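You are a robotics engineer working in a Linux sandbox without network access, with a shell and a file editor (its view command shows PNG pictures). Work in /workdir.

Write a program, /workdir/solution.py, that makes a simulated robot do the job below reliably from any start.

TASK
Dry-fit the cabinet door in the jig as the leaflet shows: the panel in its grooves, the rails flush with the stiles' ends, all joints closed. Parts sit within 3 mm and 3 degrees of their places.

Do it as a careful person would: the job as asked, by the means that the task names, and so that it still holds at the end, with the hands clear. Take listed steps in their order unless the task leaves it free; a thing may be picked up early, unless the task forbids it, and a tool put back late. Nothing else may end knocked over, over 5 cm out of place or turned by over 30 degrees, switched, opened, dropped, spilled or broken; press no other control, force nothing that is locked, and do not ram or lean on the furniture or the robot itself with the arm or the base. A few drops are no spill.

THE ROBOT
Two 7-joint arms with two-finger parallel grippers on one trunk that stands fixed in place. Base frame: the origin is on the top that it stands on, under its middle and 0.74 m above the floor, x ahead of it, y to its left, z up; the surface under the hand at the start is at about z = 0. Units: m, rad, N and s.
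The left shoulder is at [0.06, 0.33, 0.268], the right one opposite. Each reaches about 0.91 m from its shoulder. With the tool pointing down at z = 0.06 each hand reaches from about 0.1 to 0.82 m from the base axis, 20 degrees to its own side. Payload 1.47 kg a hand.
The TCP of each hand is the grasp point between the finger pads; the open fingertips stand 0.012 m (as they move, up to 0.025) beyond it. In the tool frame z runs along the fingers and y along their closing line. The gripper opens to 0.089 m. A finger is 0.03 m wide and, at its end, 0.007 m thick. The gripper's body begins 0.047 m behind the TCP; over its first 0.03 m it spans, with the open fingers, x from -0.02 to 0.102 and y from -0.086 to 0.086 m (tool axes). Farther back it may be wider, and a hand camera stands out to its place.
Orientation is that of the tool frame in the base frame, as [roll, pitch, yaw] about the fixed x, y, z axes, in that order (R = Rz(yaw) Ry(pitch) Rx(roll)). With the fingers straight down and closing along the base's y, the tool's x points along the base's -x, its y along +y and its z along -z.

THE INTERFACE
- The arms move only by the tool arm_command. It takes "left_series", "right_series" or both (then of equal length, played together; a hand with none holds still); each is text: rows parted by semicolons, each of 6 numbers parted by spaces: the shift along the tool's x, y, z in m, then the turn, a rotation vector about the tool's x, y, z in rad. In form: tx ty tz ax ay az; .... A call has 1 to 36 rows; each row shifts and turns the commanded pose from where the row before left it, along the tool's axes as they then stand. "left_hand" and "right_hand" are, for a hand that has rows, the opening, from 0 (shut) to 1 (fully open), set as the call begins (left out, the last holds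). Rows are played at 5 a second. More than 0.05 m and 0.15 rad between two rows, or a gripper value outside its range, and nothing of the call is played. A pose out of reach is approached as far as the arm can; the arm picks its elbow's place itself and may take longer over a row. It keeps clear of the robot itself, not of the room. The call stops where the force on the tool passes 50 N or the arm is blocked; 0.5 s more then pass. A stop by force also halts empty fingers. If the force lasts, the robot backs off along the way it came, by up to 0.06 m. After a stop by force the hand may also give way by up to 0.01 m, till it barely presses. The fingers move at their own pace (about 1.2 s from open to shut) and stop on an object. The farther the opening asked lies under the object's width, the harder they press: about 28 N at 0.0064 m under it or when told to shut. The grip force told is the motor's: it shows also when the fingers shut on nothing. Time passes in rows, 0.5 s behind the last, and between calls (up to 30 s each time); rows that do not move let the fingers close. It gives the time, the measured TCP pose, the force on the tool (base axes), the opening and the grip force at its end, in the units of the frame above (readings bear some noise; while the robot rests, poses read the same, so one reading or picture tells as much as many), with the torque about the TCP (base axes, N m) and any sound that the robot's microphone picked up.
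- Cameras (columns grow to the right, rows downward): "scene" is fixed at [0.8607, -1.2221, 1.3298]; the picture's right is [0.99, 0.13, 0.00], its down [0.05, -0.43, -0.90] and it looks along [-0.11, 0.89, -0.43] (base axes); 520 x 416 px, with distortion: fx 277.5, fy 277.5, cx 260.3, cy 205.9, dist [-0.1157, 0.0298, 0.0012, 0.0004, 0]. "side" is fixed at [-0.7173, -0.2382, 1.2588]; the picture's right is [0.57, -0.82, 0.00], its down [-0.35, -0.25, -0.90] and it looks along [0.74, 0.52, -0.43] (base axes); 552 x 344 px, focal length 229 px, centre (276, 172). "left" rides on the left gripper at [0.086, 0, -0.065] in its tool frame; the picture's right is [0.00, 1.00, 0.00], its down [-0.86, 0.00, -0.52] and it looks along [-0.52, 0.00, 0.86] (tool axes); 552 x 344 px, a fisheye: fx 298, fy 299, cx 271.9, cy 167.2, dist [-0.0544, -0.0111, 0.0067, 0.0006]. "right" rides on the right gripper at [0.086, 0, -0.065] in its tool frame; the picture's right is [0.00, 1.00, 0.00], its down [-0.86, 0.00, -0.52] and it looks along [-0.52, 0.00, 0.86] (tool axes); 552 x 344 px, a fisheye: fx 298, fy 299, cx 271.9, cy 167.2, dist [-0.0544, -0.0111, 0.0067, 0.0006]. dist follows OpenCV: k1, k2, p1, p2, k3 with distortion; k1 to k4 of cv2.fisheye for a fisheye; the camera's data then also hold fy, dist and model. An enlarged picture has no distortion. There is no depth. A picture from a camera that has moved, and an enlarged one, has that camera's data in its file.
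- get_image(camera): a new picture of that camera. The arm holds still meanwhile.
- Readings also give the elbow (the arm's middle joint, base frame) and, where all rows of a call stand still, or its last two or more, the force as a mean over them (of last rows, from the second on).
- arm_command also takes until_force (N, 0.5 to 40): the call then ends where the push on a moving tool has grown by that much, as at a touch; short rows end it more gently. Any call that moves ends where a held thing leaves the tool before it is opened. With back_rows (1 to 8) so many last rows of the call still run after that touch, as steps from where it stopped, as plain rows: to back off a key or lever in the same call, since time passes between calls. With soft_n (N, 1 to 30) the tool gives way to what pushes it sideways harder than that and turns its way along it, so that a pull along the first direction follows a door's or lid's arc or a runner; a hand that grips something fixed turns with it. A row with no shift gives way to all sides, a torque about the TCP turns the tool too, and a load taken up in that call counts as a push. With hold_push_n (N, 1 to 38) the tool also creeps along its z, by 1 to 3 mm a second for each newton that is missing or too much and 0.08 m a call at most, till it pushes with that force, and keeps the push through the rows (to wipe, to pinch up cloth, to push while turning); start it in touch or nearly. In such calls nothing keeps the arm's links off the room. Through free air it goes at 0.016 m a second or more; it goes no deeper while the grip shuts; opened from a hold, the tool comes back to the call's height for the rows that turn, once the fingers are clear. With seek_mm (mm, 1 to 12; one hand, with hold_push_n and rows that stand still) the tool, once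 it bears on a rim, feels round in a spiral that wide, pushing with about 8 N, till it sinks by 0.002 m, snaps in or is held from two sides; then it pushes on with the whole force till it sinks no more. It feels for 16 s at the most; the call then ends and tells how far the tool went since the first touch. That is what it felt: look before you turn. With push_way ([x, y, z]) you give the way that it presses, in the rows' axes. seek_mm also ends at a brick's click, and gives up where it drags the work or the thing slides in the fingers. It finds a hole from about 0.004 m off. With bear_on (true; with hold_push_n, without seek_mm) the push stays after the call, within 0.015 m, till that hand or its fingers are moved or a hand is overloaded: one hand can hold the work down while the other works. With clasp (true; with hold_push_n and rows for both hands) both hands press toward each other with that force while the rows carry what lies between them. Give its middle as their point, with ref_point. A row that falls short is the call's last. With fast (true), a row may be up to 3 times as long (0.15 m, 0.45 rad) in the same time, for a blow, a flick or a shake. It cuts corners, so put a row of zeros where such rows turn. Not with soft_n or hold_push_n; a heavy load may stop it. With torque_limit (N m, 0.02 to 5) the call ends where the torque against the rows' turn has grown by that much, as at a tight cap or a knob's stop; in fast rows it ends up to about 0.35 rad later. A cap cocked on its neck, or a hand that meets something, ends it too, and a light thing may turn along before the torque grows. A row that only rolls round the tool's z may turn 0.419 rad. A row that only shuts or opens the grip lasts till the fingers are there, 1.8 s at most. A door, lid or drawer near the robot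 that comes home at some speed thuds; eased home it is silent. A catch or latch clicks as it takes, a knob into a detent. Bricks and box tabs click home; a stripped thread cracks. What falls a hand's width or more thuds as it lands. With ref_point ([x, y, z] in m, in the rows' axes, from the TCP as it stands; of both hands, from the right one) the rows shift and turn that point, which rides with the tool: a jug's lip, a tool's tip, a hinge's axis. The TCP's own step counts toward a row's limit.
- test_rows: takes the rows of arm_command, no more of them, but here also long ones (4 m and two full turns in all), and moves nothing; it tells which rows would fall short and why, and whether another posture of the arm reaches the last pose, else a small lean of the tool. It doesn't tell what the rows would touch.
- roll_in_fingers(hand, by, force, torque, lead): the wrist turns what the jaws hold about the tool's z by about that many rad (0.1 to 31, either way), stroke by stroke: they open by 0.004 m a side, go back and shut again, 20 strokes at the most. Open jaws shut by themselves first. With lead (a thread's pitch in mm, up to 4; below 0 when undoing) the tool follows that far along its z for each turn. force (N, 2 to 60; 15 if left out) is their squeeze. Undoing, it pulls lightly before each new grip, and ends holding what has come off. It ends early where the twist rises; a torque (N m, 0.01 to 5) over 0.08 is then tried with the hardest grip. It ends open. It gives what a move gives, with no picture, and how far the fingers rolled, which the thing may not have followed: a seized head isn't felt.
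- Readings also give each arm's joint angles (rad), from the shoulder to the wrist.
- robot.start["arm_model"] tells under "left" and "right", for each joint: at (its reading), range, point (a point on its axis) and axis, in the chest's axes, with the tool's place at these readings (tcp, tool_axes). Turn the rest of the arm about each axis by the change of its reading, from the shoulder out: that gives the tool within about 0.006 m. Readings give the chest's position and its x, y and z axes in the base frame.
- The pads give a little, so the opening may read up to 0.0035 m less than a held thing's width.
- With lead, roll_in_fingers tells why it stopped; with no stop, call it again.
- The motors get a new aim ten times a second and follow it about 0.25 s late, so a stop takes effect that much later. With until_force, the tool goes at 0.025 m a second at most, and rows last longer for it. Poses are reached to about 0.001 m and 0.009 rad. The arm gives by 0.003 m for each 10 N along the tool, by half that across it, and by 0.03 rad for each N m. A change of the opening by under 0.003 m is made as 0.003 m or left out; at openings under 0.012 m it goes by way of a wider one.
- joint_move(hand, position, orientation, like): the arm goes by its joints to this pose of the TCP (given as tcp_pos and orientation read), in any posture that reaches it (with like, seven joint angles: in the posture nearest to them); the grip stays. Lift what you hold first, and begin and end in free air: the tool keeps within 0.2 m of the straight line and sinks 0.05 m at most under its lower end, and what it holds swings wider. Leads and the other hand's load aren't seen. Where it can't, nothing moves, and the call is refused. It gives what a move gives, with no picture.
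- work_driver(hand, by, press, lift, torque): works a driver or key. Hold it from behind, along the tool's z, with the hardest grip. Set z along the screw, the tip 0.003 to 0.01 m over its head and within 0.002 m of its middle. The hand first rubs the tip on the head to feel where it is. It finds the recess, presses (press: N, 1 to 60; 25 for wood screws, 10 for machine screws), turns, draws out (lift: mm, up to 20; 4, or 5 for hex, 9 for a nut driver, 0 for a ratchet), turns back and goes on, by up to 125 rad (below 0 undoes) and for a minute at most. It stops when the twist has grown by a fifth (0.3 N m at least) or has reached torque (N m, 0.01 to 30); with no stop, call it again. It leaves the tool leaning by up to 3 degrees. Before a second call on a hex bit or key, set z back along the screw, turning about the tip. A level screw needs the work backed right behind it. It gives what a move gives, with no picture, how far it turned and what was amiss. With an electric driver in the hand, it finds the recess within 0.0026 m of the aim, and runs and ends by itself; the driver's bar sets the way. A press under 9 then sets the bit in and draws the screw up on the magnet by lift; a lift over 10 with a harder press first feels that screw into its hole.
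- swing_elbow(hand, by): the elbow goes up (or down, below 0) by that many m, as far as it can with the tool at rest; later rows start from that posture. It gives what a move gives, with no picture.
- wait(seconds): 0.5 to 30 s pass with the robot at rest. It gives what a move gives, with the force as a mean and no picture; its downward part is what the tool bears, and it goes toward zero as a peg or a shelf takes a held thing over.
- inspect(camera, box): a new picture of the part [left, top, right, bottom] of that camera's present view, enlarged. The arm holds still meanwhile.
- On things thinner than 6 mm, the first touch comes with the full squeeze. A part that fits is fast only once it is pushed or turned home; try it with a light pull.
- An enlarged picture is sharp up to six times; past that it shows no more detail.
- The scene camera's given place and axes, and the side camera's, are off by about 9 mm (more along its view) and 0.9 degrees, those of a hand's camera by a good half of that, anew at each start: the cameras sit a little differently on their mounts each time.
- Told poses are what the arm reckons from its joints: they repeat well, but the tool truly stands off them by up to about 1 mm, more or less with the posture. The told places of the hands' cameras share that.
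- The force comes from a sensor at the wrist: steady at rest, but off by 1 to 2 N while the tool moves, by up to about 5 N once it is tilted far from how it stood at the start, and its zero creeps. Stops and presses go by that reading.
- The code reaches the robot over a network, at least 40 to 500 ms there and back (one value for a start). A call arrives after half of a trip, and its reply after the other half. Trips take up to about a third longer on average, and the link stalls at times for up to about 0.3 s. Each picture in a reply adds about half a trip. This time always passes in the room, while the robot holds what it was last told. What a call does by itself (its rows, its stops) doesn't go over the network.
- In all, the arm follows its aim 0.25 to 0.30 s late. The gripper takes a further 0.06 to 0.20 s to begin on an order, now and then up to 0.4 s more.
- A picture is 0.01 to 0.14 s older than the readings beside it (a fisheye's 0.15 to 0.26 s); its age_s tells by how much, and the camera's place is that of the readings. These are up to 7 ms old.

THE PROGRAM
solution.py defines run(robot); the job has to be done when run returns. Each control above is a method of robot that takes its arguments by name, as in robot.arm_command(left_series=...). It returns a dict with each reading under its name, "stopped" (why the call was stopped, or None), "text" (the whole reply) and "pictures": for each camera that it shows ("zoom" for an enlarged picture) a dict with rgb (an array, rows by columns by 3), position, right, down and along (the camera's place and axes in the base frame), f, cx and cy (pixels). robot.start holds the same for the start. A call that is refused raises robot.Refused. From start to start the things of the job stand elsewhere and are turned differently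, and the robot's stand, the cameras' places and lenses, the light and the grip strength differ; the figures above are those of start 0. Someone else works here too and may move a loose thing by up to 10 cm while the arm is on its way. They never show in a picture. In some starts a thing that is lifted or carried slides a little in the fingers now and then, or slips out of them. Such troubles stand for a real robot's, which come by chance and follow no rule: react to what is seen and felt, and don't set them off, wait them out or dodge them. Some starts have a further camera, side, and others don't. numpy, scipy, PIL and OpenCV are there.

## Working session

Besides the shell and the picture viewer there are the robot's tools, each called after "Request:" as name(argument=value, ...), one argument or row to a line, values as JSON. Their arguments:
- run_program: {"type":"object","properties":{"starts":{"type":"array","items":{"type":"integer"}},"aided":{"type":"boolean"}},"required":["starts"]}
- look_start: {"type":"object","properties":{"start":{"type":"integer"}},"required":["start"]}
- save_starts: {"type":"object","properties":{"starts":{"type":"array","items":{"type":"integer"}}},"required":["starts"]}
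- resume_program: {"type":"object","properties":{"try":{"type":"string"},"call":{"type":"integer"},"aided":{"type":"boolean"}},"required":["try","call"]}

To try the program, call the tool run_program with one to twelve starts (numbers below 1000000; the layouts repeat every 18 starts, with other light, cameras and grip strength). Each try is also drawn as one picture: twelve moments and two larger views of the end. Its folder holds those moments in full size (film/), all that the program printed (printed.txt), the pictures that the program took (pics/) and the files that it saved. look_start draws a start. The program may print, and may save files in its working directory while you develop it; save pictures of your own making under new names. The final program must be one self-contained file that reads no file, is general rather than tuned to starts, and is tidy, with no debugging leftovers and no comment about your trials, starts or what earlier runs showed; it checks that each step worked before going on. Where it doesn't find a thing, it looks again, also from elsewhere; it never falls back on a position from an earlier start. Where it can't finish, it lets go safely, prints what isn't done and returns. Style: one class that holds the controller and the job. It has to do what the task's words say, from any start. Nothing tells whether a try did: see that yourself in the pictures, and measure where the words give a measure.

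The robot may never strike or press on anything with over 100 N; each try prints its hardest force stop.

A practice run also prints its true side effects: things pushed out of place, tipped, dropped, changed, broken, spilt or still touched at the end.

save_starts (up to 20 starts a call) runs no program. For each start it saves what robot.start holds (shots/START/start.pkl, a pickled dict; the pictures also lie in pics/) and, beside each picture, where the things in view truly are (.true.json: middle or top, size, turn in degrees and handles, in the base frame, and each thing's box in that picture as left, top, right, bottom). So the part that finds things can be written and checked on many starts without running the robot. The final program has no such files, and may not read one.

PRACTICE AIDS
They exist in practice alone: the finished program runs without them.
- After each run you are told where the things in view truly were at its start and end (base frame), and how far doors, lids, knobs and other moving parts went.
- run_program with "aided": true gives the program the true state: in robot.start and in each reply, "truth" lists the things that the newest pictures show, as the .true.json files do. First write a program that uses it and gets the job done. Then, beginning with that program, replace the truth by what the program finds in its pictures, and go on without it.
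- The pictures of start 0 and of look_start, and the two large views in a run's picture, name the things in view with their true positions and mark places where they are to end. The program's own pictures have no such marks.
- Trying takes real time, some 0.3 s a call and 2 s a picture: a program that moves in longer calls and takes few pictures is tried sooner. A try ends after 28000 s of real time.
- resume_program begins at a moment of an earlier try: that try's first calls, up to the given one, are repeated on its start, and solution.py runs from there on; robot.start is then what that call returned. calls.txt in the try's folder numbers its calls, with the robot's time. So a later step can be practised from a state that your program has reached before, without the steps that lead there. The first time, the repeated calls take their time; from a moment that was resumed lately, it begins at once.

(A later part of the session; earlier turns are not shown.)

```bash
cd /workdir && sed -n 1,235p src/60_handle.py
```

```text
    # ------------------------------------------------------------------ handling parts

    def check_grips(self):
        for hand, arm in self.arms.items():
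            if arm.load and self.state[hand + '_grip_width'] < arm.load.grasp.width - 0.005:
                name, arm.load, self.last_seen = arm.load.kind.name, None, self.tool(hand)[:2, 3]
                raise RuntimeError(f'the {name} slipped out of the {hand} hand')

    def grip(self, hand, opening):
        """Set the fingers and wait for them."""
        self.play(hand, [self.tool(hand)], opening=opening)

    def feel(self, hand, poses, step=0.005, force=8):
        """Move slowly and stop at a touch. Returns whether there was one."""
        return bool(self.play(hand, poses, step, until_force=force))

    def has_room(self, hand, poses):
        """Whether rows from the present posture get through these poses with the arm clear."""
        postures = self.predict(hand, self.joints(hand), self.line([self.tool(hand), *poses]))
        return postures is not None and self.gaps(hand, postures, low=True).min() > 0.006

    def force(self, hand):
        self.state = self.at_rest = self.robot.wait(seconds=0.5)
        return np.array(self.state[hand + '_contact_force'])

    @staticmethod
    def slips(part):
        """The poses to which a part may have slid or swung between the fingers that hold it."""
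        pivot, shifts = frame(part.grasp.touch, part.grasp.pose[:3, :3]), np.linspace(-0.024, 0.024, 13)
        moves = np.tile([frame(turn=[0, angle, 0]) for angle in np.linspace(-0.6, 0.6, 31)], (13, 13, 1, 1, 1))
        moves[..., 0, 3], moves[..., 2, 3] = shifts[:, None, None], shifts[:, None]
        return part.pose @ pivot @ moves.reshape(-1, 4, 4) @ inverse(pivot)

    def sight(self, hand, part):
        """Correct a part's pose by what the hand that is to take it sees."""
        views, others = [self.picture(hand, part.pose[:3, 3], 0.55)], self.things(part)
        before = part.pose  #D
        if self.arms[self.OTHER[hand]].load is part:
            self.search(part, views, self.slips(part), self.LOOSE / 2, others)
        else:
            self.adjust([part], views, [(part, self.AT_HAND)], (8, 6, 4, 3, 2, 2), others)
        print('   sight', hand, round(self.support(part, views, others), 2), mm(inverse(before) @ part.pose))  #D
        if self.support(part, views, others) < 0.45:
            raise RuntimeError(f'the {part.kind.name} is no longer where it was')

    def take(self, part, hold, posture):
        """Go to a part, looking at it on the way, and close the fingers on it."""
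        hand, grasp, back = hold.hand, hold.grasp, frame([0, 0, -0.06])
        self.travel(hand, posture)
        came = [self.tool(hand)]
        try:
            self.sight(hand, part)
            tool = part.pose @ grasp.pose
            if not self.has_room(hand, [tool @ back, tool]) or self.feel(hand, [tool @ back]):
                raise RuntimeError(f'something is in the way to the {part.kind.name}')
            came.append(self.tool(hand))
            self.sight(hand, part)
            tool = part.pose @ grasp.pose
            self.grip(hand, hold.openings[0])
            part.tare = self.force(hand)
            self.feel(hand, [tool @ back, tool], 0.003, 6)
            if length(self.tool(hand)[:3, 3] - tool[:3, 3]) > 0.005:
                raise RuntimeError(f'the fingers do not get round the {part.kind.name}')
            self.grip(hand, 0)
            print('   gripped', self.state[hand + '_grip_width'], self.state[hand + '_contact_force'], mm(inverse(tool) @ self.tool(hand)))  #D
            if not -0.0045 < self.state[hand + '_grip_width'] - grasp.width < 0.003:
                self.grip(hand, hold.openings[0])
                raise RuntimeError(f'the fingers missed the {part.kind.name}')
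        except RuntimeError:
            self.feel(hand, came[::-1], force=20)
            raise
        finally:
            self.forget(part)
        part.grasp, part.in_hand, self.arms[hand].load = grasp, inverse(grasp.pose), part

    def release(self, hand, opening, back):
        """Let go of what a hand holds and draw the fingers off it."""
        self.arms[hand].load = None
        self.grip(hand, opening)
        self.play(hand, [self.tool(hand) @ frame([0, 0, -back])], 0.008)

    def rise(self, hand):
        """Go straight up till the hand and its load are over the work."""
        for _ in range(3):
            middles, radii = self.body(hand, self.joints(hand))
            lifts = np.arange(0, 0.25, 0.005)
            room = np.min([self.distance(box, middles[0, 6] + lifts[:, None, None] * [0, 0, 1]) - radii[6]
                           for box in self.work_space()], (0, 2))
            lift = lifts[np.argmax(room > 0.025)]
            if not lift or not self.feel(hand, [frame([0, 0, lift]) @ self.tool(hand)], force=15):
                return
        raise RuntimeError(f'the {hand} hand is caught')

    def lift(self, hold):
        """Lift the part just gripped, upright so that it does not jam in a slot, and feel that nothing hangs on it."""
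        hand, part = hold.hand, self.arms[hold.hand].load
        across, tool = part.pose[:3, 1], self.tool(hand)
        if abs(across[2]) < 0.25:
            up, lowest = unit([0, 0, 1] - across[2] * across), moved(part.pose, part.shape.corners)[:, 2].min()
            foot = part.pose[:3, 3] - up * (part.pose[2, 3] - lowest - 0.007)
            tool = frame(foot, np.cross(up, [0, 0, 1])) @ frame(-foot) @ tool
        caught = self.feel(hand, [frame([0, 0, 0.001]) @ tool, frame([0, 0, 0.025]) @ tool], force=12)
        weight = (part.tare - self.force(hand))[2]
        print('   weight', part.kind.name, round(weight, 2), caught)  #D
        if caught or weight > 0.9 + 7500 * part.kind.size.prod():
            self.feel(hand, [tool])
            self.release(hand, hold.openings[0], 0.05)
            raise RuntimeError(f'something holds on to the {part.kind.name}')
        self.rise(hand)

    def fetch(self, part, giver, taker, meeting):
        """Pick a part up and, where it needs another grasp, hand it over."""
        self.park(self.OTHER[giver.hand])
        self.take(part, giver, giver.postures[0])
        part.home = part.pose
        self.lift(giver)
        if meeting:
            self.travel(giver.hand, meeting[0])
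            part.pose = self.tool(giver.hand) @ part.in_hand
            self.take(part, taker, meeting[1])
            self.release(giver.hand, giver.openings[0], 0.11)
            self.grip(giver.hand, 0.089)
            self.park(giver.hand)

    def inland(self, points):
        """How far points are from the bench's edges."""
        x, y, _ = moved(inverse(self.wall.pose), points).T
        return np.min([0.702 - x, y + 1.08, 0.143 - y], 0)

    def open_places(self, part, pose):
        """The part's pose shifted to rest on free pieces of the bench, the roomiest and nearest first."""
        spots = self.places(np.arange(0.31, 0.62, 0.02), np.arange(-0.5, 0.66, 0.02), [0])[:, :3, 3]
        shifts = spots[self.inland(spots) > 0.09] - [*pose[:2, 3], moved(pose, part.shape.corners)[:, 2].min()]
        taken = np.vstack([moved(thing.pose, thing.shape.points * scale)[:, :2]
                           for thing in self.things(part) for scale in (1, 0.5)])
        room = np.array([cdist((moved(pose, part.shape.filling) + shift)[:, :2], taken).min() for shift in shifts])
        order = np.argsort(0.15 * length(shifts) - np.minimum(room, 0.06))
        return [frame(shift) @ pose for shift in shifts[order[room[order] > 0.028]]]

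    def put_down(self, hand):
        """Set a held part down where it came from, or else on a free piece of the bench."""
        part = self.arms[hand].load
        part.pose, grasp = self.tool(hand) @ part.in_hand, Record(pose=inverse(part.in_hand), width=part.grasp.width)
        for pose in [part.home, *self.open_places(part, part.pose)[:200:4]]:
            crowding, opening = self.crowding(grasp, pose, [self.bench, *self.things()])
            posture, cost = self.posture_for(hand, *self.way_down(part, pose, grasp))
            if crowding + cost < np.inf:
                self.travel(hand, posture)
                self.feel(hand, [frame([0, 0, -0.01]) @ pose @ grasp.pose], 0.003, 5)
                self.last_seen = pose[:2, 3]
                self.release(hand, opening, 0.05)
                return self.rise(hand)
        raise RuntimeError(f'there is no place to put the {part.kind.name} down')

    # ------------------------------------------------------------------ parts that no hand can grasp

    @staticmethod
    def apart(part, pose):
        """How far a part's corners have to go at most to reach a pose, and the like pose for which that is least."""
        poses = pose @ part.kind.alike
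        spans = length(moved(poses - part.pose, part.shape.corners)).max(1)
        return spans.min(), poses[spans.argmin()]

    def strokes(self, part, tools, opening, cost):
        """How either hand can come down, go through these tool poses and rise, touching nothing but the part."""
        high = frame([0, 0, self.door_height + 0.045 - tools[0][2, 3]])
        tools = [high @ tools[0], *tools, frame([0, 0, 0.08]) @ tools[-1]]
        if self.room_between(self.hand_shape(opening), self.line(tools), self.things(part)) < 0.003:
            return []
        found = [(hand, *self.posture_for(hand, *tools, other=self.arms[self.OTHER[hand]].rest)) for hand in self.arms]
        return [Record(hand=hand, posture=posture, cost=cost + effort, opening=opening, tools=tools[1:-1])
                for hand, posture, effort in found if posture is not None]

    def touch_down(self, part, stroke):
        """Begin a stroke: come down till the fingers touch. Returns the force that the hand felt in the air."""
        hand, tool = stroke.hand, stroke.tools[0]
        self.park(self.OTHER[hand])
        self.travel(hand, stroke.posture)
        self.forget(part)
        self.sight(hand, part)
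        if not self.has_room(hand, stroke.tools):
            raise RuntimeError(f'the {hand} arm has no room at the {part.kind.name}')
        self.grip(hand, stroke.opening)
        tare = self.force(hand)
        if not self.feel(hand, [frame([0, 0, 0.006]) @ tool], force=5):
            self.feel(hand, [frame([0, 0, -0.01]) @ tool], 0.001, 3)
        print('   touch', hand, mm(inverse(tool) @ self.tool(hand)), self.force(hand) - tare)  #D
        if self.tool(hand)[2, 3] > tool[2, 3] + 0.004:
            raise RuntimeError(f'something is in the way to the {part.kind.name}')
        return tare

    def presses(self, part):
        """Tool poses, with opening and cost, that set both fingertips on a part's upper face."""
        axis = np.abs(part.pose[2, :3]).argmax()
        up, side = np.eye(3)[axis] * np.sign(part.pose[2, axis]), np.eye(3)[axis - 1]
        face = frame(up * part.kind.size / 2, np.c_[side, np.cross(up, side), up])
        for lean, bearing in itertools.product((0.1, -0.1, 0.45, -0.45, 0.8, -0.8), np.arange(8) * np.pi / 4):
            tips = face @ frame(turn=[0, 0, bearing]) @ frame(turn=[0, np.pi + lean, 0])
            opening = np.clip((part.kind.size / (np.abs(tips[:3, 1]) + 1e-9)).min() - 0.025, 0, 0.08)
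            yield part.pose @ tips @ frame([-0.015 * np.sign(tips[:3, 0] @ -up), 0, -self.fingertip(opening)]), opening, 8 * abs(lean)

    def drag_ways(self, part, flat):
        """Lists of poses that lead a part to where it can be stood up or grasped, or else into the open."""
        goals = [pose for pose in self.open_places(part, flat) if 0.04 < length((pose - flat)[:2, 3]) < 0.3]
        if part.kind is self.panel:
            berths = [berth for berth in self.berths(part)[:22] if self.pivots(part, berth)]
            for berth, along in itertools.product(berths if part.pose is flat else (), (0, 0.07, -0.07)):
                goal = self.apart(part, frame(0.008 * berth.edge[:3, 2]) @ berth.pose)[1]
                turn = motion(goal @ inverse(flat))[3:]
                # A part turns with the fingertips only while it slides, so it goes to and fro meanwhile.
                yield [frame(goal[:3, 3] + berth.edge[:3, :3] @ [along + 0.02 * (-1) ** k, 0, 0.035], turn * share)
                       @ frame(turn=flat[:3, :3]) for k, share in enumerate(np.linspace(0, 1, int(7 * length(turn)) + 2))] + [goal]
            good = sorted(goals, key=lambda pose: length((pose - berths[0].pose)[:3, 3])) if berths else []
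        else:
            good = (pose for pose in goals[:45:3] if self.holds(part, [pose], [self.bench, *self.things(part)], False))
        for goal in itertools.chain(good, goals[self.relooks % 5:100:5]):
            yield [frame((goal - flat)[:3, 3] * [1, 1, 0]) @ part.pose]

    def drag(self, part):
        """Draw a part to a better place under the fingertips. Returns whether there was a way."""
        axis = np.abs(part.pose[2, :3]).argmax()
        flat = part.pose @ frame(turn=np.cross(part.pose[2, :3], np.eye(3)[axis] * -np.sign(part.pose[2, axis])))
        flat[2, 3] = part.kind.size[axis] / 2
        if abs(part.pose[2, axis]) > 0.9988 and part.pose[2, 3] < flat[2, 3] + 0.005:
            part.pose = flat
        presses = [press for press in self.presses(part) if self.strokes(part, press[:1], *press[1:])]
        for way in self.drag_ways(part, flat) if presses else ():
            way = np.array([part.pose, *way])
            if self.room_between(part.shape, frame([0, 0, 0.002]) @ self.line(way, 0.012), self.things(part)) < -0.002:
                continue
            strokes = list(itertools.islice((stroke for tool, opening, cost in presses
                                             for stroke in self.strokes(part, way @ inverse(way[0]) @ tool, opening, cost)), 8))
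            if strokes:
                stroke = min(strokes, key=lambda stroke: stroke.cost)
```

```bash
cd /workdir && sed -n 236,441p src/60_handle.py
```

```text
                hand, first = stroke.hand, stroke.tools[0]
                print('   drag', hand, part.kind.name, part.pose[:3, 3], 'to', way[-1][:3, 3], round(motion(way[-1] @ inverse(part.pose))[5], 2), first[:3, 2], round(stroke.opening, 3), round(stroke.cost))  #D
                push = 9 if part.pose is flat else 5
                self.touch_down(part, stroke)
                self.play(hand, frame((self.tool(hand) - first)[:3, 3]) @ np.array([first] * 3 + stroke.tools), 0.006,
                          hold_push_n=push, push_way=(-first[2, :3]).tolist())
                print('   dragged', self.state['stopped'], self.state[hand + '_contact_force'], self.state[hand + '_torque'], mm(inverse(stroke.tools[-1]) @ self.tool(hand)))  #D
                self.last_seen = way[-1, :2, 3]
                return True
        return False

    def berths(self, part):
        """Where the panel can lie flat against the jig's side, the nearest first. At that edge y points up and z away."""
        berths = []
        for yaw, along, (span, turn) in itertools.product((0, np.pi), np.linspace(-0.1, 0.1, 11), ((0.094, 0), (0.144, np.pi / 2))):
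            edge = self.jig.pose @ frame(turn=[0, 0, yaw]) @ frame([along, -0.07, 0.003], [np.pi / 2, 0, 0])
            pose = edge @ frame([0, 0, span / 2], [0, turn, 0])
            if (self.inland(moved(edge, np.array([[0, 0, span + 0.03]])))[0] > 0.01
                    and self.room_between(part.shape, frame(0.008 * edge[:3, 2]) @ pose, self.things(part)) > 0.003):
                berths.append(Record(edge=edge, span=span, pose=pose, away=self.apart(part, pose)[0]))
        return sorted(berths, key=lambda berth: berth.away + berth.span + 2 * length((berth.edge - self.jig.pose)[:3, 3]))

    def pivots(self, part, berth):
        """The strokes by which the fingers' sides shove the panel home into a berth and raise it like a ladder."""
        span = berth.span
        tips = [(-0.003, span + berth.away + 0.01), (-0.003, span), (0.7 * span, 0.7 * span), (span - 0.02, 0.005)]
        strokes = []
        for side in (1, -1):
            tool = frame(turn=[np.pi / 2 - 0.04, 0, 0]) @ frame([0, 0.015, -self.fingertip(0.056)], [0, 0, side * np.pi / 2])
            strokes += self.strokes(part, [berth.edge @ frame([0, *tip]) @ tool for tip in tips], 0.056, 0)
        return strokes

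    def stand_up(self, part):
        """Raise a flat panel onto its edge, if it lies in a berth. Returns whether it does."""
        options = [(stroke.cost + 200 * berth.away, berth, stroke) for berth in self.berths(part) if berth.away < 0.005 / berth.span
                   for stroke in self.pivots(part, berth)]
        if not options:
            return False
        _, berth, stroke = min(options, key=lambda option: option[0])
        hand, up, out = stroke.hand, berth.edge[:3, 1], berth.edge[:3, 2]
        print('   stand up', hand, berth.pose[:3, 3], berth.span, round(berth.away, 3), out, stroke.tools[0][:3, 0], round(stroke.cost))  #D
        tare = self.touch_down(part, stroke)
        to_go = [1, berth.away + 0.01]
        while to_go[-1] < to_go[-2] - 0.001:
            self.play(hand, [frame(0.002 * (up + out)) @ self.tool(hand)])
            self.feel(hand, [frame(-(to_go[-1] + 0.008) * out) @ self.tool(hand)], 0.001, 3)
            self.feel(hand, [frame(-0.005 * up) @ self.tool(hand)], 0.0005, 3)
            to_go.append((self.tool(hand) - stroke.tools[1])[:3, 3] @ out)
        print('   shoves', np.round(to_go, 4))  #D
        if abs(to_go[-1]) > 0.005:
            raise RuntimeError('the panel does not come flush with the jig')
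        end = frame((stroke.tools[-1] - stroke.tools[1])[:3, 3]) @ self.tool(hand)
        t0 = self.tool(hand)  #D
        print('   home', mm(inverse(stroke.tools[1]) @ t0))  #D
        angles = 0, 0, 0.03, *np.linspace(0.1, np.arccos(0.0035 / berth.span), 13)
        rays = [np.cos(angle) * out + np.sin(angle) * up for angle in angles]
        for ray, next_ray in zip(rays, rays[1:]):
            push = (self.force(hand) - tare) @ ray
            print('   arc', round(push, 1), np.round((self.state[hand + '_contact_force'] - tare) @ berth.edge[:3, :3], 1), np.round(1000 * ((self.tool(hand) - t0)[:3, 3] @ berth.edge[:3, :3] + [0, 0, berth.span]), 1), self.picture(hand, self.tool(hand)[:3, 3] - [0, 0, 0.03], 0.4) and '')  #D
            if push < 1 and ray[2] > 0.6:
                # The panel's end has slid up from the fingertips and now leans on the fingers' sides.
                if not self.feel(hand, [frame(0.012 * out) @ end], 0.002, 5):
                    self.feel(hand, [end], 0.0007, 5)
                self.play(hand, [frame(0.008 * out) @ self.tool(hand)], 0.003)
                break
            give = np.clip((push - 5 - 3 * ray[2] ** 4) / 5000, -0.001, 0.001)
            self.play(hand, [frame(berth.span * (next_ray - ray) + give * next_ray) @ self.tool(hand)], 0.003)
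        print('   end', self.force(hand) - tare, mm(inverse(end) @ self.tool(hand)), self.picture(hand, self.tool(hand)[:3, 3] - [0, 0, 0.03], 0.5) and '')  #D
        self.play(hand, [frame(0.008 * up), frame(0.004 * out + 0.06 * up)] @ self.tool(hand), 0.002)
        return True

    # ------------------------------------------------------------------ building the door

    def watch(self, hand):
        """Bring a camera to where it sees the door's face."""
        own_side = unit(np.array([0.25, 1 if hand == 'left' else -1, 0]))
        ways = [frame(turn=[0, 0, yaw])[:3, 0] for yaw in np.arange(24) * np.pi / 12]
        offsets = np.array([way * reach + [0, 0, height] for way in ways for reach, height in ((0.33, 0.19), (0.27, 0.25))])
        merits = np.abs(offsets @ self.change_of_view() @ self.jig.pose[:3, 1]) + 0.6 * offsets @ own_side
        if not self.aim(hand, self.jig.pose[:3, 3] + [0, 0, 0.11], offsets[np.argsort(-merits)]):
            raise RuntimeError(f'the {hand} hand cannot get a view of the door')

    def door_views(self, working=None):
        """Pictures from both hands, tied to the jig. A working hand looks down past its fingers."""
        views = [self.picture(hand, (self.tool(hand) @ frame([0, 0, 0.08]))[:3, 3], 0.55) if hand == working
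                 else self.picture(hand, self.jig.pose[:3, 3] + [0, 0, 0.11], 0.45)
                 for hand in sorted(self.arms, key=lambda hand: hand != working)]
        self.adjust([self.jig], views, [(view, self.IN_VIEW) for view in views], (10, 8, 6, 4, 3, 2, 2),
                    self.things(self.jig) + [arm.load for arm in self.arms.values() if arm.load])
        return views

    def gauge(self, hand):
        """Measure where the held part is, against the jig and in the fingers."""
        part = self.arms[hand].load
        part.pose = self.tool(hand) @ part.in_hand
        views = self.door_views(hand)
        tool = self.camera(views[0]) @ inverse(views[0].told @ views[0].arm.mount.pose) @ self.tool(hand)
        part.pose = tool @ part.in_hand
        quality = self.search(part, views, self.slips(part), self.IN_GRIP, self.things())
        print('   gauge', round(quality, 2), [round(float(self.support(self.jig, [v], [part, *self.fitted])), 2) for v in views], 'slip', mm(inverse(tool @ part.in_hand) @ part.pose), end=' ')  #D
        if quality < 0.4:
            raise RuntimeError(f'the {part.kind.name} is not to be seen in the hand')
        part.in_hand = inverse(tool) @ part.pose

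    def line_up(self, hand, goal):
        """Move the held part till the pictures show it at the goal. Returns the tool's pose for that."""
        part = self.arms[hand].load
        for _ in range(5):
            self.gauge(hand)
            print('off', mm(inverse(goal) @ part.pose))  #D
            miss = length(moved(goal - part.pose, part.shape.corners)).max()
            aim = goal @ inverse(part.pose) @ self.tool(hand)
            way = [frame([0, 0, max(part.pose[2, 3] - goal[2, 3], 0)]) @ aim, aim]
            if not self.has_room(hand, way):
                break
            if self.feel(hand, way, 0.003, 6):
                self.play(hand, [frame([0, 0, 0.008]) @ self.tool(hand)], 0.003)
            elif miss < 0.003:
                return aim
        raise RuntimeError(f'the {part.kind.name} does not come into line')

    def lower(self, hand, seat, goal):
        """Lower the held part till it sits in its seat; where it lands on an edge, try beside that."""
        for x, y in ((0, 0), (0, 0), (0, 1), (0, -1), (1, 0), (-1, 0)):
            beside = frame(self.jig.pose[:3, :2] @ [x, y] * 0.0012) @ goal
            for height in seat.stages:
                tool = frame([0, 0, -height]) @ self.line_up(hand, frame([0, 0, height]) @ beside)
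            for level in [*np.arange(0.004, height - 0.005, 0.025)[::-1], -0.005]:
                if self.feel(hand, [frame([0, 0, level]) @ tool], 0.0015, 8):
                    break
            print('   lower', x, y, mm(inverse(tool) @ self.tool(hand)), self.state[hand + '_contact_force'], self.state[hand + '_torque'], bool(self.state['stopped']))  #D
            short = self.tool(hand)[2, 3] - tool[2, 3]
            if short > 0.0015:
                self.gauge(hand)
                short = moved(self.arms[hand].load.pose - goal, seat.kind.shape.corners)[:, 2].max() - 0.001
                print('short', round(short * 1000, 1))  #D
            if short <= 0.0015:
                return
            self.rise(hand)
            self.relooks += 1
            self.watch(self.OTHER[hand])
        raise RuntimeError(f'the {seat.name} does not go in')

    def set_in(self, seat, hold):
        """Carry the held part over its seat, line it up under the other hand's eye, lower it and let go."""
        hand, part = hold.hand, self.arms[hold.hand].load
        self.travel(hand, hold.postures[-1])
        self.watch(self.OTHER[hand])
        self.lower(hand, seat, hold.goal)
        self.note_door(seat, part)
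        self.release(hand, hold.openings[-1], 0.045)
        self.rise(hand)
        self.grip(hand, 0.089)
        if self.misfits(self.door_views(hand), [seat]):
            self.check_door()

    def note_door(self, seat, part):
        """Note that a part sits in a seat, or none."""
        seat.part = part
        if part:
            part.pose = seat.pose
        self.fitted = [seat.part for seat in self.seats if seat.part]
        self.door_height = max([0.11] + [moved(part.pose, part.shape.corners)[:, 2].max() for part in self.fitted])

    def misfits(self, views, seats):
        """Those of the seats whose part the pictures do not show in its place.

        Closed joints show no edge, so a part's height is judged by what rests on it, if anything does.
        """
        misfits = []
        for seat in seats:
            shape, others = Record(**vars(seat.kind.shape)), self.things(seat.part)
            for other in others:
                free = self.depth(other.shape, moved(inverse(other.pose) @ seat.pose, shape.points)) > 0.0008
                shape.points, shape.ways = shape.points[free], shape.ways[free]
            seen = Record(shape=shape, pose=seat.pose)
            covered = any(part.pose[2, 3] > seat.pose[2, 3] + 0.03 for part in self.fitted)
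            self.adjust([seen], views, [(seen, self.IN_GRIP / 3 * (np.eye(6)[0] if covered else 1))], (6, 5, 4, 3, 2, 2), others)
            along, _, up = (moved(seen.pose - seat.pose, shape.corners) @ self.jig.pose[:3, :3]).T
            print('   check', seat.name, round(self.support(seen, views, others), 2), mm(inverse(seat.pose) @ seen.pose))  #D
            if self.support(seen, views, others) < 0.35 or abs(along.mean()) > 0.0022 or up.max() > 0.003:
                misfits.append(seat)
        return misfits

    def check_door(self):
        """Look at the door from both sides. A part that two looks show off its seat has to be found and fitted anew."""
        framed = self.panel if self.seats[-1].part else None
        doubtful = [seat for seat in self.seats if seat.part and seat.kind is not framed]
        for _ in range(2):
            for hand in self.arms:
                self.park(hand)
            for hand in self.arms:
                self.watch(hand)
            views = self.door_views()
            if self.support(self.jig, views, self.things(self.jig)) < 0.55:
                self.find_jig()
                self.lay_out_seats()
                self.watch('right')
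                views = self.door_views()
            doubtful = self.misfits(views, doubtful)
            if not doubtful:
                return
            self.relooks += 1
        for seat in doubtful:
            self.note_door(seat, None)
            self.last_seen = seat.pose[:2, 3]
```

```bash
cd /workdir && cat src/20_arm.py
```

```text
    # ------------------------------------------------------------------ arms

    # Joint ranges that keep well off the stops and keep the hand off its own forearm.
    LOW = np.array([-2.5, -1.7, -2.5, 0.6, -2.3, 0.0, -2.75])
    HIGH = np.array([2.5, 1.7, 2.5, 2.95, 2.3, 2.55, 2.75])
    # Each link is the hull of a few balls (x, y, z, radius): right arm, all joints at zero.
    LINKS = [[(0, 78, 270, 52), (20, 75, 382, 48), (-20, 75, 382, 48), (0, 0, 385, 47)],
             [(0, 0, 440, 43), (0, 0, 498, 42), (47, 35, 564, 38), (53, -40, 560, 41)],
             [(53, -73, 560, 40), (36, -87, 607, 36), (-26, -72, 646, 39), (-25, 0, 642, 43), (-25, 0, 715, 43)],
             [(-25, 0, 745, 42), (-25, -50, 830, 32), (-25, -53, 903, 37)],
             [(-25, 25, 903, 37), (-25, -20, 903, 37), (-101, 0, 893, 38), (-101, 0, 960, 40)],
             [(-101, 0, 1000, 40), (-101, 0, 1080, 40)]]
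    # Fingers and camera as balls in the tool frame.
    HAND = [(0, 57, -60, 32), (0, -57, -60, 32), (0, 50, -20, 24), (0, -50, -20, 24), (0, 40, 5, 22),
            (0, -40, 5, 22), (0, 0, 5, 24), (88, 0, -68, 26), (60, 0, -100, 18), (-45, 0, -90, 30)]

    def build_arm(self, hand):
        """Screw axes and collision balls of an arm, with all its joints at zero."""
        told = self.robot.start['arm_model'][hand]
        undo, screws = frame([0, 0, 0.268]), []
        for point, axis, angle in zip(told['point'], unit(np.array(told['axis'])), told['at']):
            point, axis = moved(undo, np.array([point]))[0], undo[:3, :3] @ axis
            screw = np.zeros((4, 4))
            screw[:3] = np.c_[np.cross(np.eye(3), axis), np.cross(point, axis)]
            screws.append(screw)
            undo = frame(point, -axis * angle) @ frame(-point) @ undo
        axes = Rotation.from_matrix(np.transpose(told['tool_axes'])).as_matrix()
        tool = undo @ frame(told['tcp'], axes)
        side = 1 if hand == 'left' else -1
        foot = np.array([0.06, 0.33 * side, 0])
        balls = []
        for corners in self.LINKS:
            corners = np.array(corners) / 1000 * [1, -side, 1, 1] + np.r_[foot, 0]
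            between = [np.linspace(a, b, int(length(a - b) / 0.025) + 2)[1:-1]
                       for a, b in itertools.combinations(corners, 2)]
            balls.append(np.vstack([corners, *between]))
        return Record(hand=hand, screws=np.array(screws), tool=tool, foot=foot, balls=balls,
                      elbow=foot + [[0.0525, 0, 0.561]], load=None, rest=None, mount=Record(pose=np.eye(4)))

    def joints(self, hand):
        return np.array(self.state[hand + '_joint angles'])

    def tool(self, hand):
        turn = Rotation.from_euler('xyz', self.state[hand + '_orientation']).as_matrix()
        return frame(self.state[hand + '_tcp_pos'], turn)

    def links(self, hand, postures):
        """How each link is displaced from the zero posture: [posture, link, 4, 4]."""
        screws, angles = self.arms[hand].screws, np.atleast_2d(postures)[..., None, None]
        links = np.eye(4) + np.sin(angles) * screws + (1 - np.cos(angles)) * (screws @ screws)
        for i in range(1, 7):
            links[:, i] = links[:, i - 1] @ links[:, i]
        return links

    def forward(self, hand, postures):
        """Tool poses and Jacobians, with turns weighted by 0.3 m."""
        arm, links = self.arms[hand], self.links(hand, postures)
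        tools = links[:, 6] @ arm.tool
        axes = np.einsum('bnij,nj->bni', links[..., :3, :3], arm.screws[:, [2, 0, 1], [1, 2, 0]])
        shifts = np.einsum('bnij,nj->bni', links[..., :3, :3], arm.screws[:, :3, 3])
        shifts += np.cross(axes, tools[:, None, :3, 3] - links[..., :3, 3])
        return tools, np.concatenate([shifts, 0.3 * axes], 2).transpose(0, 2, 1)

    def elbow_height(self, hand, postures):
        return moved(self.links(hand, postures)[:, 2], self.arms[hand].elbow)[:, 0, 2]

    def swivel(self, hand, postures):
        """The joint motion that leaves the tool at rest, the elbow's rise along it, the arm's ease."""
        _, gains, ways = np.linalg.svd(self.forward(hand, postures)[1])
        way = ways[:, 6]
        rise = (self.elbow_height(hand, postures + 1e-3 * way) - self.elbow_height(hand, postures - 1e-3 * way)) / 2e-3
        return way, rise, gains[:, 5]

    def reach(self, hand, postures, tools, rounds):
        """Bring postures to tool poses by the least joint motion, as the rows do."""
        for _ in range(rounds):
            now, jacobian = self.forward(hand, postures)
            turn = motion(tools @ inverse(now))[:, 3:]
            miss = np.c_[(tools - now)[:, :3, 3], 0.3 * turn]
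            across = jacobian.transpose(0, 2, 1)
            step = (across @ np.linalg.solve(jacobian @ across + 2e-5 * np.eye(6), miss[..., None]))[..., 0]
            postures = postures + step / np.maximum(1, length(step) / 0.5)[:, None]
        return postures, length(miss)

    def predict(self, hand, posture, tools):
        """The postures that rows through these tool poses lead to; None if one is out of reach."""
        postures = [posture[None]]
        for tool in tools:
            posture, miss = self.reach(hand, postures[-1], tool, 4)
            if miss[0] > 0.002:
                return None
            postures.append(posture)
        return np.vstack(postures)

    def body(self, hand, postures):
        """The balls' middles [posture, link, ball, 3] and radii [link, ball]. The last link is the hand with its load."""
        arm, links = self.arms[hand], self.links(hand, postures)
        grip = np.array(self.HAND) / 1000
        if arm.load:
            middles = moved(arm.load.in_hand, arm.load.shape.filling)
            grip = np.r_[grip, np.c_[middles, np.full(len(middles), 0.02)]]
        balls = np.array([np.resize(some, (max(map(len, arm.balls)), 4)) for some in [*arm.balls, grip]])
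        return moved(np.concatenate([links[:, 1:], links[:, 6:] @ arm.tool], 1), balls[..., :3]), balls[..., 3]

    @staticmethod
    def box(low, high, pose=np.eye(4), rounding=0.0):
        low, high = np.array(low), np.array(high)
        return Record(into=inverse(pose @ frame((low + high) / 2)), half=(high - low) / 2, rounding=rounding)

    @staticmethod
    def distance(box, points):
        out = np.abs(points @ box.into[:3, :3].T + box.into[:3, 3]) - box.half
        deepest = np.maximum(np.maximum(out[..., 0], out[..., 1]), out[..., 2])
        return length(np.maximum(out, 0)) + np.minimum(deepest, 0) - box.rounding

    def gaps(self, hand, postures, low=False, other=None):
        """Room between each link and each obstacle: [posture, pair].

        Gaps count for more near the shoulder, where a link strays less from its plan, but the elbow
        gives the leaflet a wide berth. Unless low, the hand has to stay above the work. other is the
        other arm's posture, by default its present one.
        """
        peer, foot = self.OTHER[hand], self.arms[hand].foot
        middles, radii = self.body(hand, postures)
        centres = middles.mean(2)
        sizes = (length(middles[0] - centres[0, :, None]) + radii).max(1)
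        peer_middles, peer_radii = self.body(peer, self.joints(peer) if other is None else other)

        def to_peer(points):
            apart = cdist(points.reshape(-1, 3), peer_middles.reshape(-1, 3)) - peer_radii.ravel()
            return apart.min(1).reshape(points.shape[:-1])

        boxes = [self.box(foot, foot + [0, 0, 0.3], rounding=0.1), *self.work_space(), *self.fixtures()]
        gaps = []
        for distance in [*(partial(self.distance, box) for box in boxes), to_peer]:
            near = np.nonzero(distance(centres) - sizes < 0.06)
            gaps.append(np.full(centres.shape[:2], 0.06))
            gaps[-1][near] = (distance(middles[near]) - radii[near[1]]).min(1, initial=0.06)
        gaps = np.stack(gaps, 2)
        gaps[:, :4, 0] = 1
        if low:
            gaps[:, 5:, 1:3] = gaps[:, 5:, -2:] = 1
        gaps[:, 1, -2] = 2 * gaps[:, 1, -2] - 0.06
        gaps[:, 0] *= 5
        gaps[:, 1] *= 1.5
        return gaps.reshape(len(gaps), -1)

    def strain(self, hand, postures, gaps=None):
        """Terms that grow as a posture nears an obstacle, a joint stop or a singularity."""
        gaps = self.gaps(hand, postures) if gaps is None else gaps
        tight = np.maximum(1 - gaps / 0.06, 0) ** 2 + 3 * np.maximum(1 - gaps / 0.02, 0) ** 2
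        over = np.maximum(np.maximum(self.LOW - postures, postures - self.HIGH) + 0.15, 0)
        stiff = np.maximum(0.06 - self.swivel(hand, postures)[2], 0)
        return np.c_[12 * tight, 8 * over, 60 * stiff]

    def allowed(self, hand, postures):
        """Which postures are in range, with the left elbow ahead of the rod and no shoulder beyond the leaflet's corner."""
        turns = np.linspace(self.joints(hand), postures, 7).reshape(-1, 7)
        shoulder = self.arms[hand].balls[0][:1]
        room = self.distance(self.fixtures()[-1], moved(self.links(hand, turns)[:, 0], shoulder[:, :3])) - shoulder[0, 3]
        return (np.all((postures > self.LOW) & (postures < self.HIGH), 1) & ((postures[:, 1] > 0.25) | (hand == 'right'))
                & (room.reshape(7, -1).min(0) > min(0.003, room[0, 0] - 0.003)))

    def postures_at(self, hand, tool):
        """Postures that hold the tool at a pose, with the elbow anywhere from one side over the top to the other."""
        arm = self.arms[hand]
        wrist = tool[:3, 3] - 0.25 * tool[:3, 2] - arm.foot - [0, 0, 0.268]
        if length(wrist) > 0.72:
            return np.zeros((0, 7))
        sense, bend = arm.screws[0, 1, 0], np.arccos((length(wrist) - 0.06) / 0.67)
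        side, swivels = unit(np.cross([0, 0, 1], wrist)), np.linspace(-1.5, 1.5, 19)[:, None]
        out = np.cos(swivels) * np.cross(unit(wrist), side) + np.sin(swivels) * side
        upper = np.cos(bend + 0.25) * unit(wrist) + np.sin(bend + 0.25) * out
        forward = np.where((upper @ (wrist * [1, 1, 0]) > 0) | (hand == 'left'), 1, -1)[:, None]
        hinge = forward * unit(np.cross([0, 0, 1], upper))
        seeds = np.zeros((len(swivels), 7))
        seeds[:, 0] = sense * np.arctan2(-hinge[:, 0], hinge[:, 1])
        seeds[:, 1] = forward[:, 0] * np.arccos(upper[:, 2])
        seeds[:, 2] = arm.screws[2, 1, 0] * np.arctan2(hinge @ wrist, np.cross(hinge, upper) @ wrist)
        seeds[:, 3] = 2 * bend + 0.4
        pointing = tool[:3, 2] @ self.links(hand, seeds)[:, 3, :3, :3]
        seeds[:, 4] = arm.screws[4, 1, 0] * np.arctan2(pointing[:, 1], pointing[:, 0])
        seeds[:, 5] = np.arccos(pointing[:, 2].clip(-1, 1))
        local = inverse(self.forward(hand, seeds)[0]) @ tool
        seeds[:, 6] = np.arctan2(local[:, 1, 0], local[:, 0, 0]) * arm.screws[6, 1, 0]
        postures, miss = self.reach(hand, seeds, tool, 8)
        postures[:, 6] = (postures[:, 6] + np.pi) % (2 * np.pi) - np.pi
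        return postures[(miss < 5e-4) & self.allowed(hand, postures)]

    def posture_for(self, hand, *tools, **where):
        """The easiest posture at the first of these poses from which rows lead down through the rest, and its cost."""
        ways = self.postures_at(hand, tools[-1])[:, None]
        for tool in self.line(tools[::-1], 0.04):
            if len(ways):
                postures, miss = self.reach(hand, ways[:, 0], tool, 4)
                ways = np.concatenate([postures[:, None], ways], 1)[(miss < 0.002) & self.allowed(hand, postures)]
        if len(ways):
            ways = ways[self.gaps(hand, ways[:, 0], **where).min(1) > 0.012]
        if not len(ways):
            return None, np.inf
        postures = ways.reshape(-1, 7)
        gaps = self.gaps(hand, postures, low=len(tools) > 1, **where)
        costs = np.where(gaps.min(1) > 0.018, length(self.strain(hand, postures, gaps)), np.inf)
        costs = min(len(tools), 2) * costs.reshape(len(ways), -1).max(1) + np.minimum(ways[:, -1, 2] ** 2, 2)
        return ways[costs.argmin(), 0] if costs.min() < np.inf else None, costs.min()

    # ------------------------------------------------------------------ planning

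    @staticmethod
    def spaced(path, step):
        """The same path through joint space, with evenly spaced nodes."""
        path = np.asarray(path)
        run = np.r_[0, np.cumsum(length(np.diff(path, axis=0) * [1, 1.5, 1, 1, 0.6, 0.6, 0.4]))]
        marks = np.linspace(0, run[-1], int(run[-1] / step) + 2)
        return np.transpose([np.interp(marks, run, angles) for angles in path.T])

    def explore(self, hand, start, goal):
        """A free path between two postures: trees grow from both till they meet."""
        trees = []
        for root in (start, goal):
            nodes = [root]
            while self.gaps(hand, nodes[-1]).min() < 0.02 and len(nodes) < 25:
                tries = nodes[-1] + self.random.normal(0, 0.012, (60, 7))
                nodes.append(tries[length(self.strain(hand, tries)).argmin()])
            trees.append(Record(nodes=nodes, parents=list(range(-1, len(nodes) - 1))))

        def grow(tree, aim, need):
            last = length((np.array(tree.nodes) - aim) * [1, 1.5, 0.8, 0.8, 0.3, 0.3, 0.1]).argmin()
            line = self.spaced([tree.nodes[last], aim], 0.05)[1:]
            for piece in np.array_split(line, (len(line) + 3) // 4):
                if self.gaps(hand, piece).min() < need:
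                    return False
                tree.nodes.append(piece[-1])
                tree.parents.append(last)
                last = len(tree.nodes) - 1
            return True

        def branch(tree, node):
            return (branch(tree, tree.parents[node]) if tree.parents[node] >= 0 else []) + [tree.nodes[node]]

        for attempt in range(6000):
            need = max(0.015 - attempt * 4e-6, 0.003)
            one, other = trees[attempt % 2], trees[1 - attempt % 2]
            count = len(one.nodes)
            if attempt:
                near = one.nodes[self.random.integers(count)]
                aim = near + self.random.uniform(0, 0.5) * (other.nodes[0] - near) + self.random.normal(0, 0.6, 7)
                grow(one, np.clip(aim, self.LOW + 0.3, self.HIGH - 0.3), need)
            if (len(one.nodes) > count or not attempt) and grow(other, one.nodes[-1], need):
                return np.array(branch(trees[0], -1) + branch(trees[1], -1)[::-1])
        raise RuntimeError(f'the {hand} arm has no free way')

    def ease(self, hand, path, rounds):
        """Pull a path short, away from obstacles, and into motions that rows and elbow swings can make.

        A load's own way counts most, and keeps over the bench.
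        """
        load = self.arms[hand].load

        def terms(paths):
            steps = np.diff(paths, axis=1).reshape(-1, 7)
            middles = (paths[:, 1:] + paths[:, :-1]).reshape(-1, 7) / 2
            way, rise, _ = self.swivel(hand, middles)
            swing = way * (np.sum(way * steps, 1) * (1.5 + 25 * np.exp(-(rise / 0.03) ** 2)))[:, None]
            strain = self.strain(hand, middles) * np.sqrt(length(steps) ** 2 + 1e-4)[:, None]
            if load:
                places = (self.forward(hand, paths.reshape(-1, 7))[0] @ load.in_hand)[:, :3, 3].reshape(len(paths), -1, 3)
                brink = np.maximum(0.12 - self.inland(places[:, 1:].reshape(-1, 3)), 0)
                strain = np.c_[strain, 25 * np.diff(places, axis=1).reshape(-1, 3), 8 * brink]
            return np.c_[steps * [1, 1.5, 1, 1, 0.6, 0.6, 0.4], swing, strain].reshape(len(paths), len(path) - 1, -1)

        for turn in range(rounds):
            path = self.spaced(path, 0.12) if turn % 5 == 0 else path
            count = len(path)
            if count < 3:
                break
            nudged = np.tile(path, (15, 1, 1))
            for k in range(14):
                nudged[k, k // 7::2, k % 7] += 1e-4
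            values = terms(nudged)
            slopes = ((values[:14] - values[14]) / 1e-4).transpose(1, 0, 2)
            curve, pull = np.zeros((7 * count, 7 * count)), np.zeros(7 * count)
            for i, slope in enumerate(slopes):
                slope, span = np.roll(slope, 7 * (i % 2), 0), slice(7 * i, 7 * i + 14)
                curve[span, span] += slope @ slope.T
                pull[span] += slope @ values[14, i]
            tries = np.tile(path, (7, 1, 1))
            for trial, damping in zip(tries, (0.03, 0.2, 1, 5, 30, 300)):
                step = np.linalg.solve(curve[7:-7, 7:-7] + damping * np.eye(7 * count - 14), pull[7:-7])
                trial[1:-1] -= step.reshape(-1, 7) / max(1, np.abs(step).max() / 0.2)
            costs = (terms(tries) ** 2).sum((1, 2))
            path = tries[costs.argmin()]
            if costs.min() > 0.997 * costs[-1]:
                break
        return self.spaced(path, 0.06)

    def plan(self, hand, goal):
        """A path to a posture: the straight one where that is well clear."""
        path = self.spaced([self.joints(hand), goal], 0.06)
        expected = self.predict(hand, path[0], self.forward(hand, path[1:])[0])
        if (expected is None or self.arms[hand].load or length(expected[-1] - goal) > 0.5
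                or self.gaps(hand, expected).min() < 0.045):
            return self.ease(hand, self.explore(hand, path[0], goal), 80)
        return expected

    # ------------------------------------------------------------------ moving

    @staticmethod
    def line(poses, step=0.03):
        """Poses along straight lines between the given ones, a row apart; the first is left out."""
        out = []
        for a, b in zip(poses, poses[1:]):
            move = motion(inverse(a) @ b)
            count = int(max(length(move[:3]) / step, length(move[3:]) / (4 * step))) + 1
            out += [a @ frame(move[:3] * k / count, move[3:] * k / count) for k in range(1, count + 1)]
        return out

    def play(self, hand, poses, step=0.03, opening=None, **options):
        """Take the tool from where it stands through the poses. Returns why it stopped early, or None."""
        poses = [self.tool(hand), *poses]
        poses = np.array(poses[:1] + self.line(poses, step))
        rows = motion(inverse(poses[:-1]) @ poses[1:])
        if opening is not None:
            options[hand + '_hand'] = float(np.clip(opening / 0.089, 0, 1))
        for first in range(0, len(rows), 36):
            options[hand + '_series'] = ';'.join(' '.join(f'{v:.6f}' for v in row) for row in rows[first:first + 36])
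            self.state = self.robot.arm_command(**options)
            self.check_grips()
            if self.state['stopped']:
                return self.state['stopped']
        return None

    def swing(self, hand, aim):
        """Swing the elbow toward a posture, where its height tells the way."""
        now = self.joints(hand)
        way = self.swivel(hand, now[None])[0][0]
        arc = now + np.linspace(0, way @ (aim - now), 5)[:, None] * way
        arc = self.reach(hand, arc, self.forward(hand, now)[0][0], 3)[0]
        rises = np.diff(self.elbow_height(hand, arc))
        rise = rises[np.cumprod(rises * rises[0] > 0) > 0].sum()
        if abs(rise) > 0.002 and abs(rises[0]) > 0.012 * length(arc[1] - arc[0]):
            self.state = self.robot.swing_elbow(hand=hand, by=float(rise))

    def travel(self, hand, goal):
        self.follow(hand, self.plan(hand, goal))

    def rejoin(self, hand, path, rounds):
        """Bend the beginning of a path to where the arm truly is."""
        return np.vstack([self.ease(hand, np.vstack([self.joints(hand), path[:35]]), rounds), path[35:]])

    def follow(self, hand, path):
        """Go along a path of postures, in pieces short enough for the elbow to keep to it."""
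        least, setbacks, came = 1, 0, [self.tool(hand)]
        for _ in range(200):
            tools, expected = self.forward(hand, path[:60])[0], path[:1]
            for tool in tools[1:]:
                expected = np.r_[expected, self.reach(hand, expected[-1:], tool, 3)[0]]
            room, steps = self.gaps(hand, expected).min(1), np.arange(len(tools))
            stray = length(self.body(hand, expected)[0] - self.body(hand, path[:60])[0])[:, 1].max(1) + 0.001 * steps
            safe = ((stray < 0.4 * room) | (steps <= least)) & (room > min(0.006, room[0] - 5e-4))
            count = np.cumprod(safe).sum() - 1
            if count and not self.play(hand, tools[1:count + 1]):
                self.swing(hand, path[count])
                if count == len(path) - 1:
                    return
                came += list(tools[1:count + 1])
                least = least + 1 if length(self.joints(hand) - path[0]) < 0.1 else 1
                path = self.rejoin(hand, path[count + 1:], 4)
                continue
            got = length(expected[:count + 1] - self.joints(hand)).argmin()
            came += list(tools[1:got + 1])
            self.play(hand, came[:-8:-1], 0.015)
            came, setbacks = came[:-6] or came[:1], setbacks + (3 if count else 1)
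            if setbacks > 4:
                break
            path = self.rejoin(hand, path[got:], 60)
        raise RuntimeError(f'the {hand} arm does not get through')

    def fixtures(self):
        """Boxes round what stands near the arms: the camera mast, the room and, last, the leaflet."""
        boxes = [self.box([0, 0, -0.15], [0, 0, 0.59], frame([0, 0, 0.15], [0, -0.274, 0]), 0.02),
                 self.box([-0.11, -0.04, 0.78], [-0.11, 0.04, 0.78], rounding=0.05)]
        if self.wall.pose is not None:
            at = self.wall.pose
            rod = self.box([0, -0.371, 0.46], [0, 0, 0.46], at, 0.009)
            stud = self.box([-0.045, 0.003, 0], [0.08, 0.05, 2], at)
            lamp = self.box([-0.125, -0.037, 0.45], [0.125, 0.037, 0.73], at @ frame([-0.354, -0.203, 0], [0, 0, 2.065]))
            beyond = [([-0.05, 0.41, 0], [0.05, 2, 2]), ([0, 0.5, 0], [1, 2, 2]), ([-1, -2, 0], [-0.31, 2, 2])]
            boxes += [rod, stud, lamp] + [self.box(low, high, at) for low, high in beyond]
        if self.leaflet.pose is not None:
            return boxes + [self.sheet(self.leaflet.pose)]
        return boxes + [self.box([0.13, -0.25, 0], [0.33, 0.25, 0.265])]

    def sheet(self, pose):
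        return self.box([-0.21, 0, 0], [0.21, 0.002, 0.297], pose @ self.SHEET, 0.009)

    def work_space(self):
        """Two boxes that a travelling hand stays out of: the loose parts' and the door's."""
        loose = self.box([0.2, -0.8, -0.1], [0.8, 0.9, 0.11])
        if self.jig.pose is None:
            return [loose, loose]
        return [loose, self.box([-0.125, -0.012, 0], [0.125, 0.012, self.door_height], self.jig.pose)]
```

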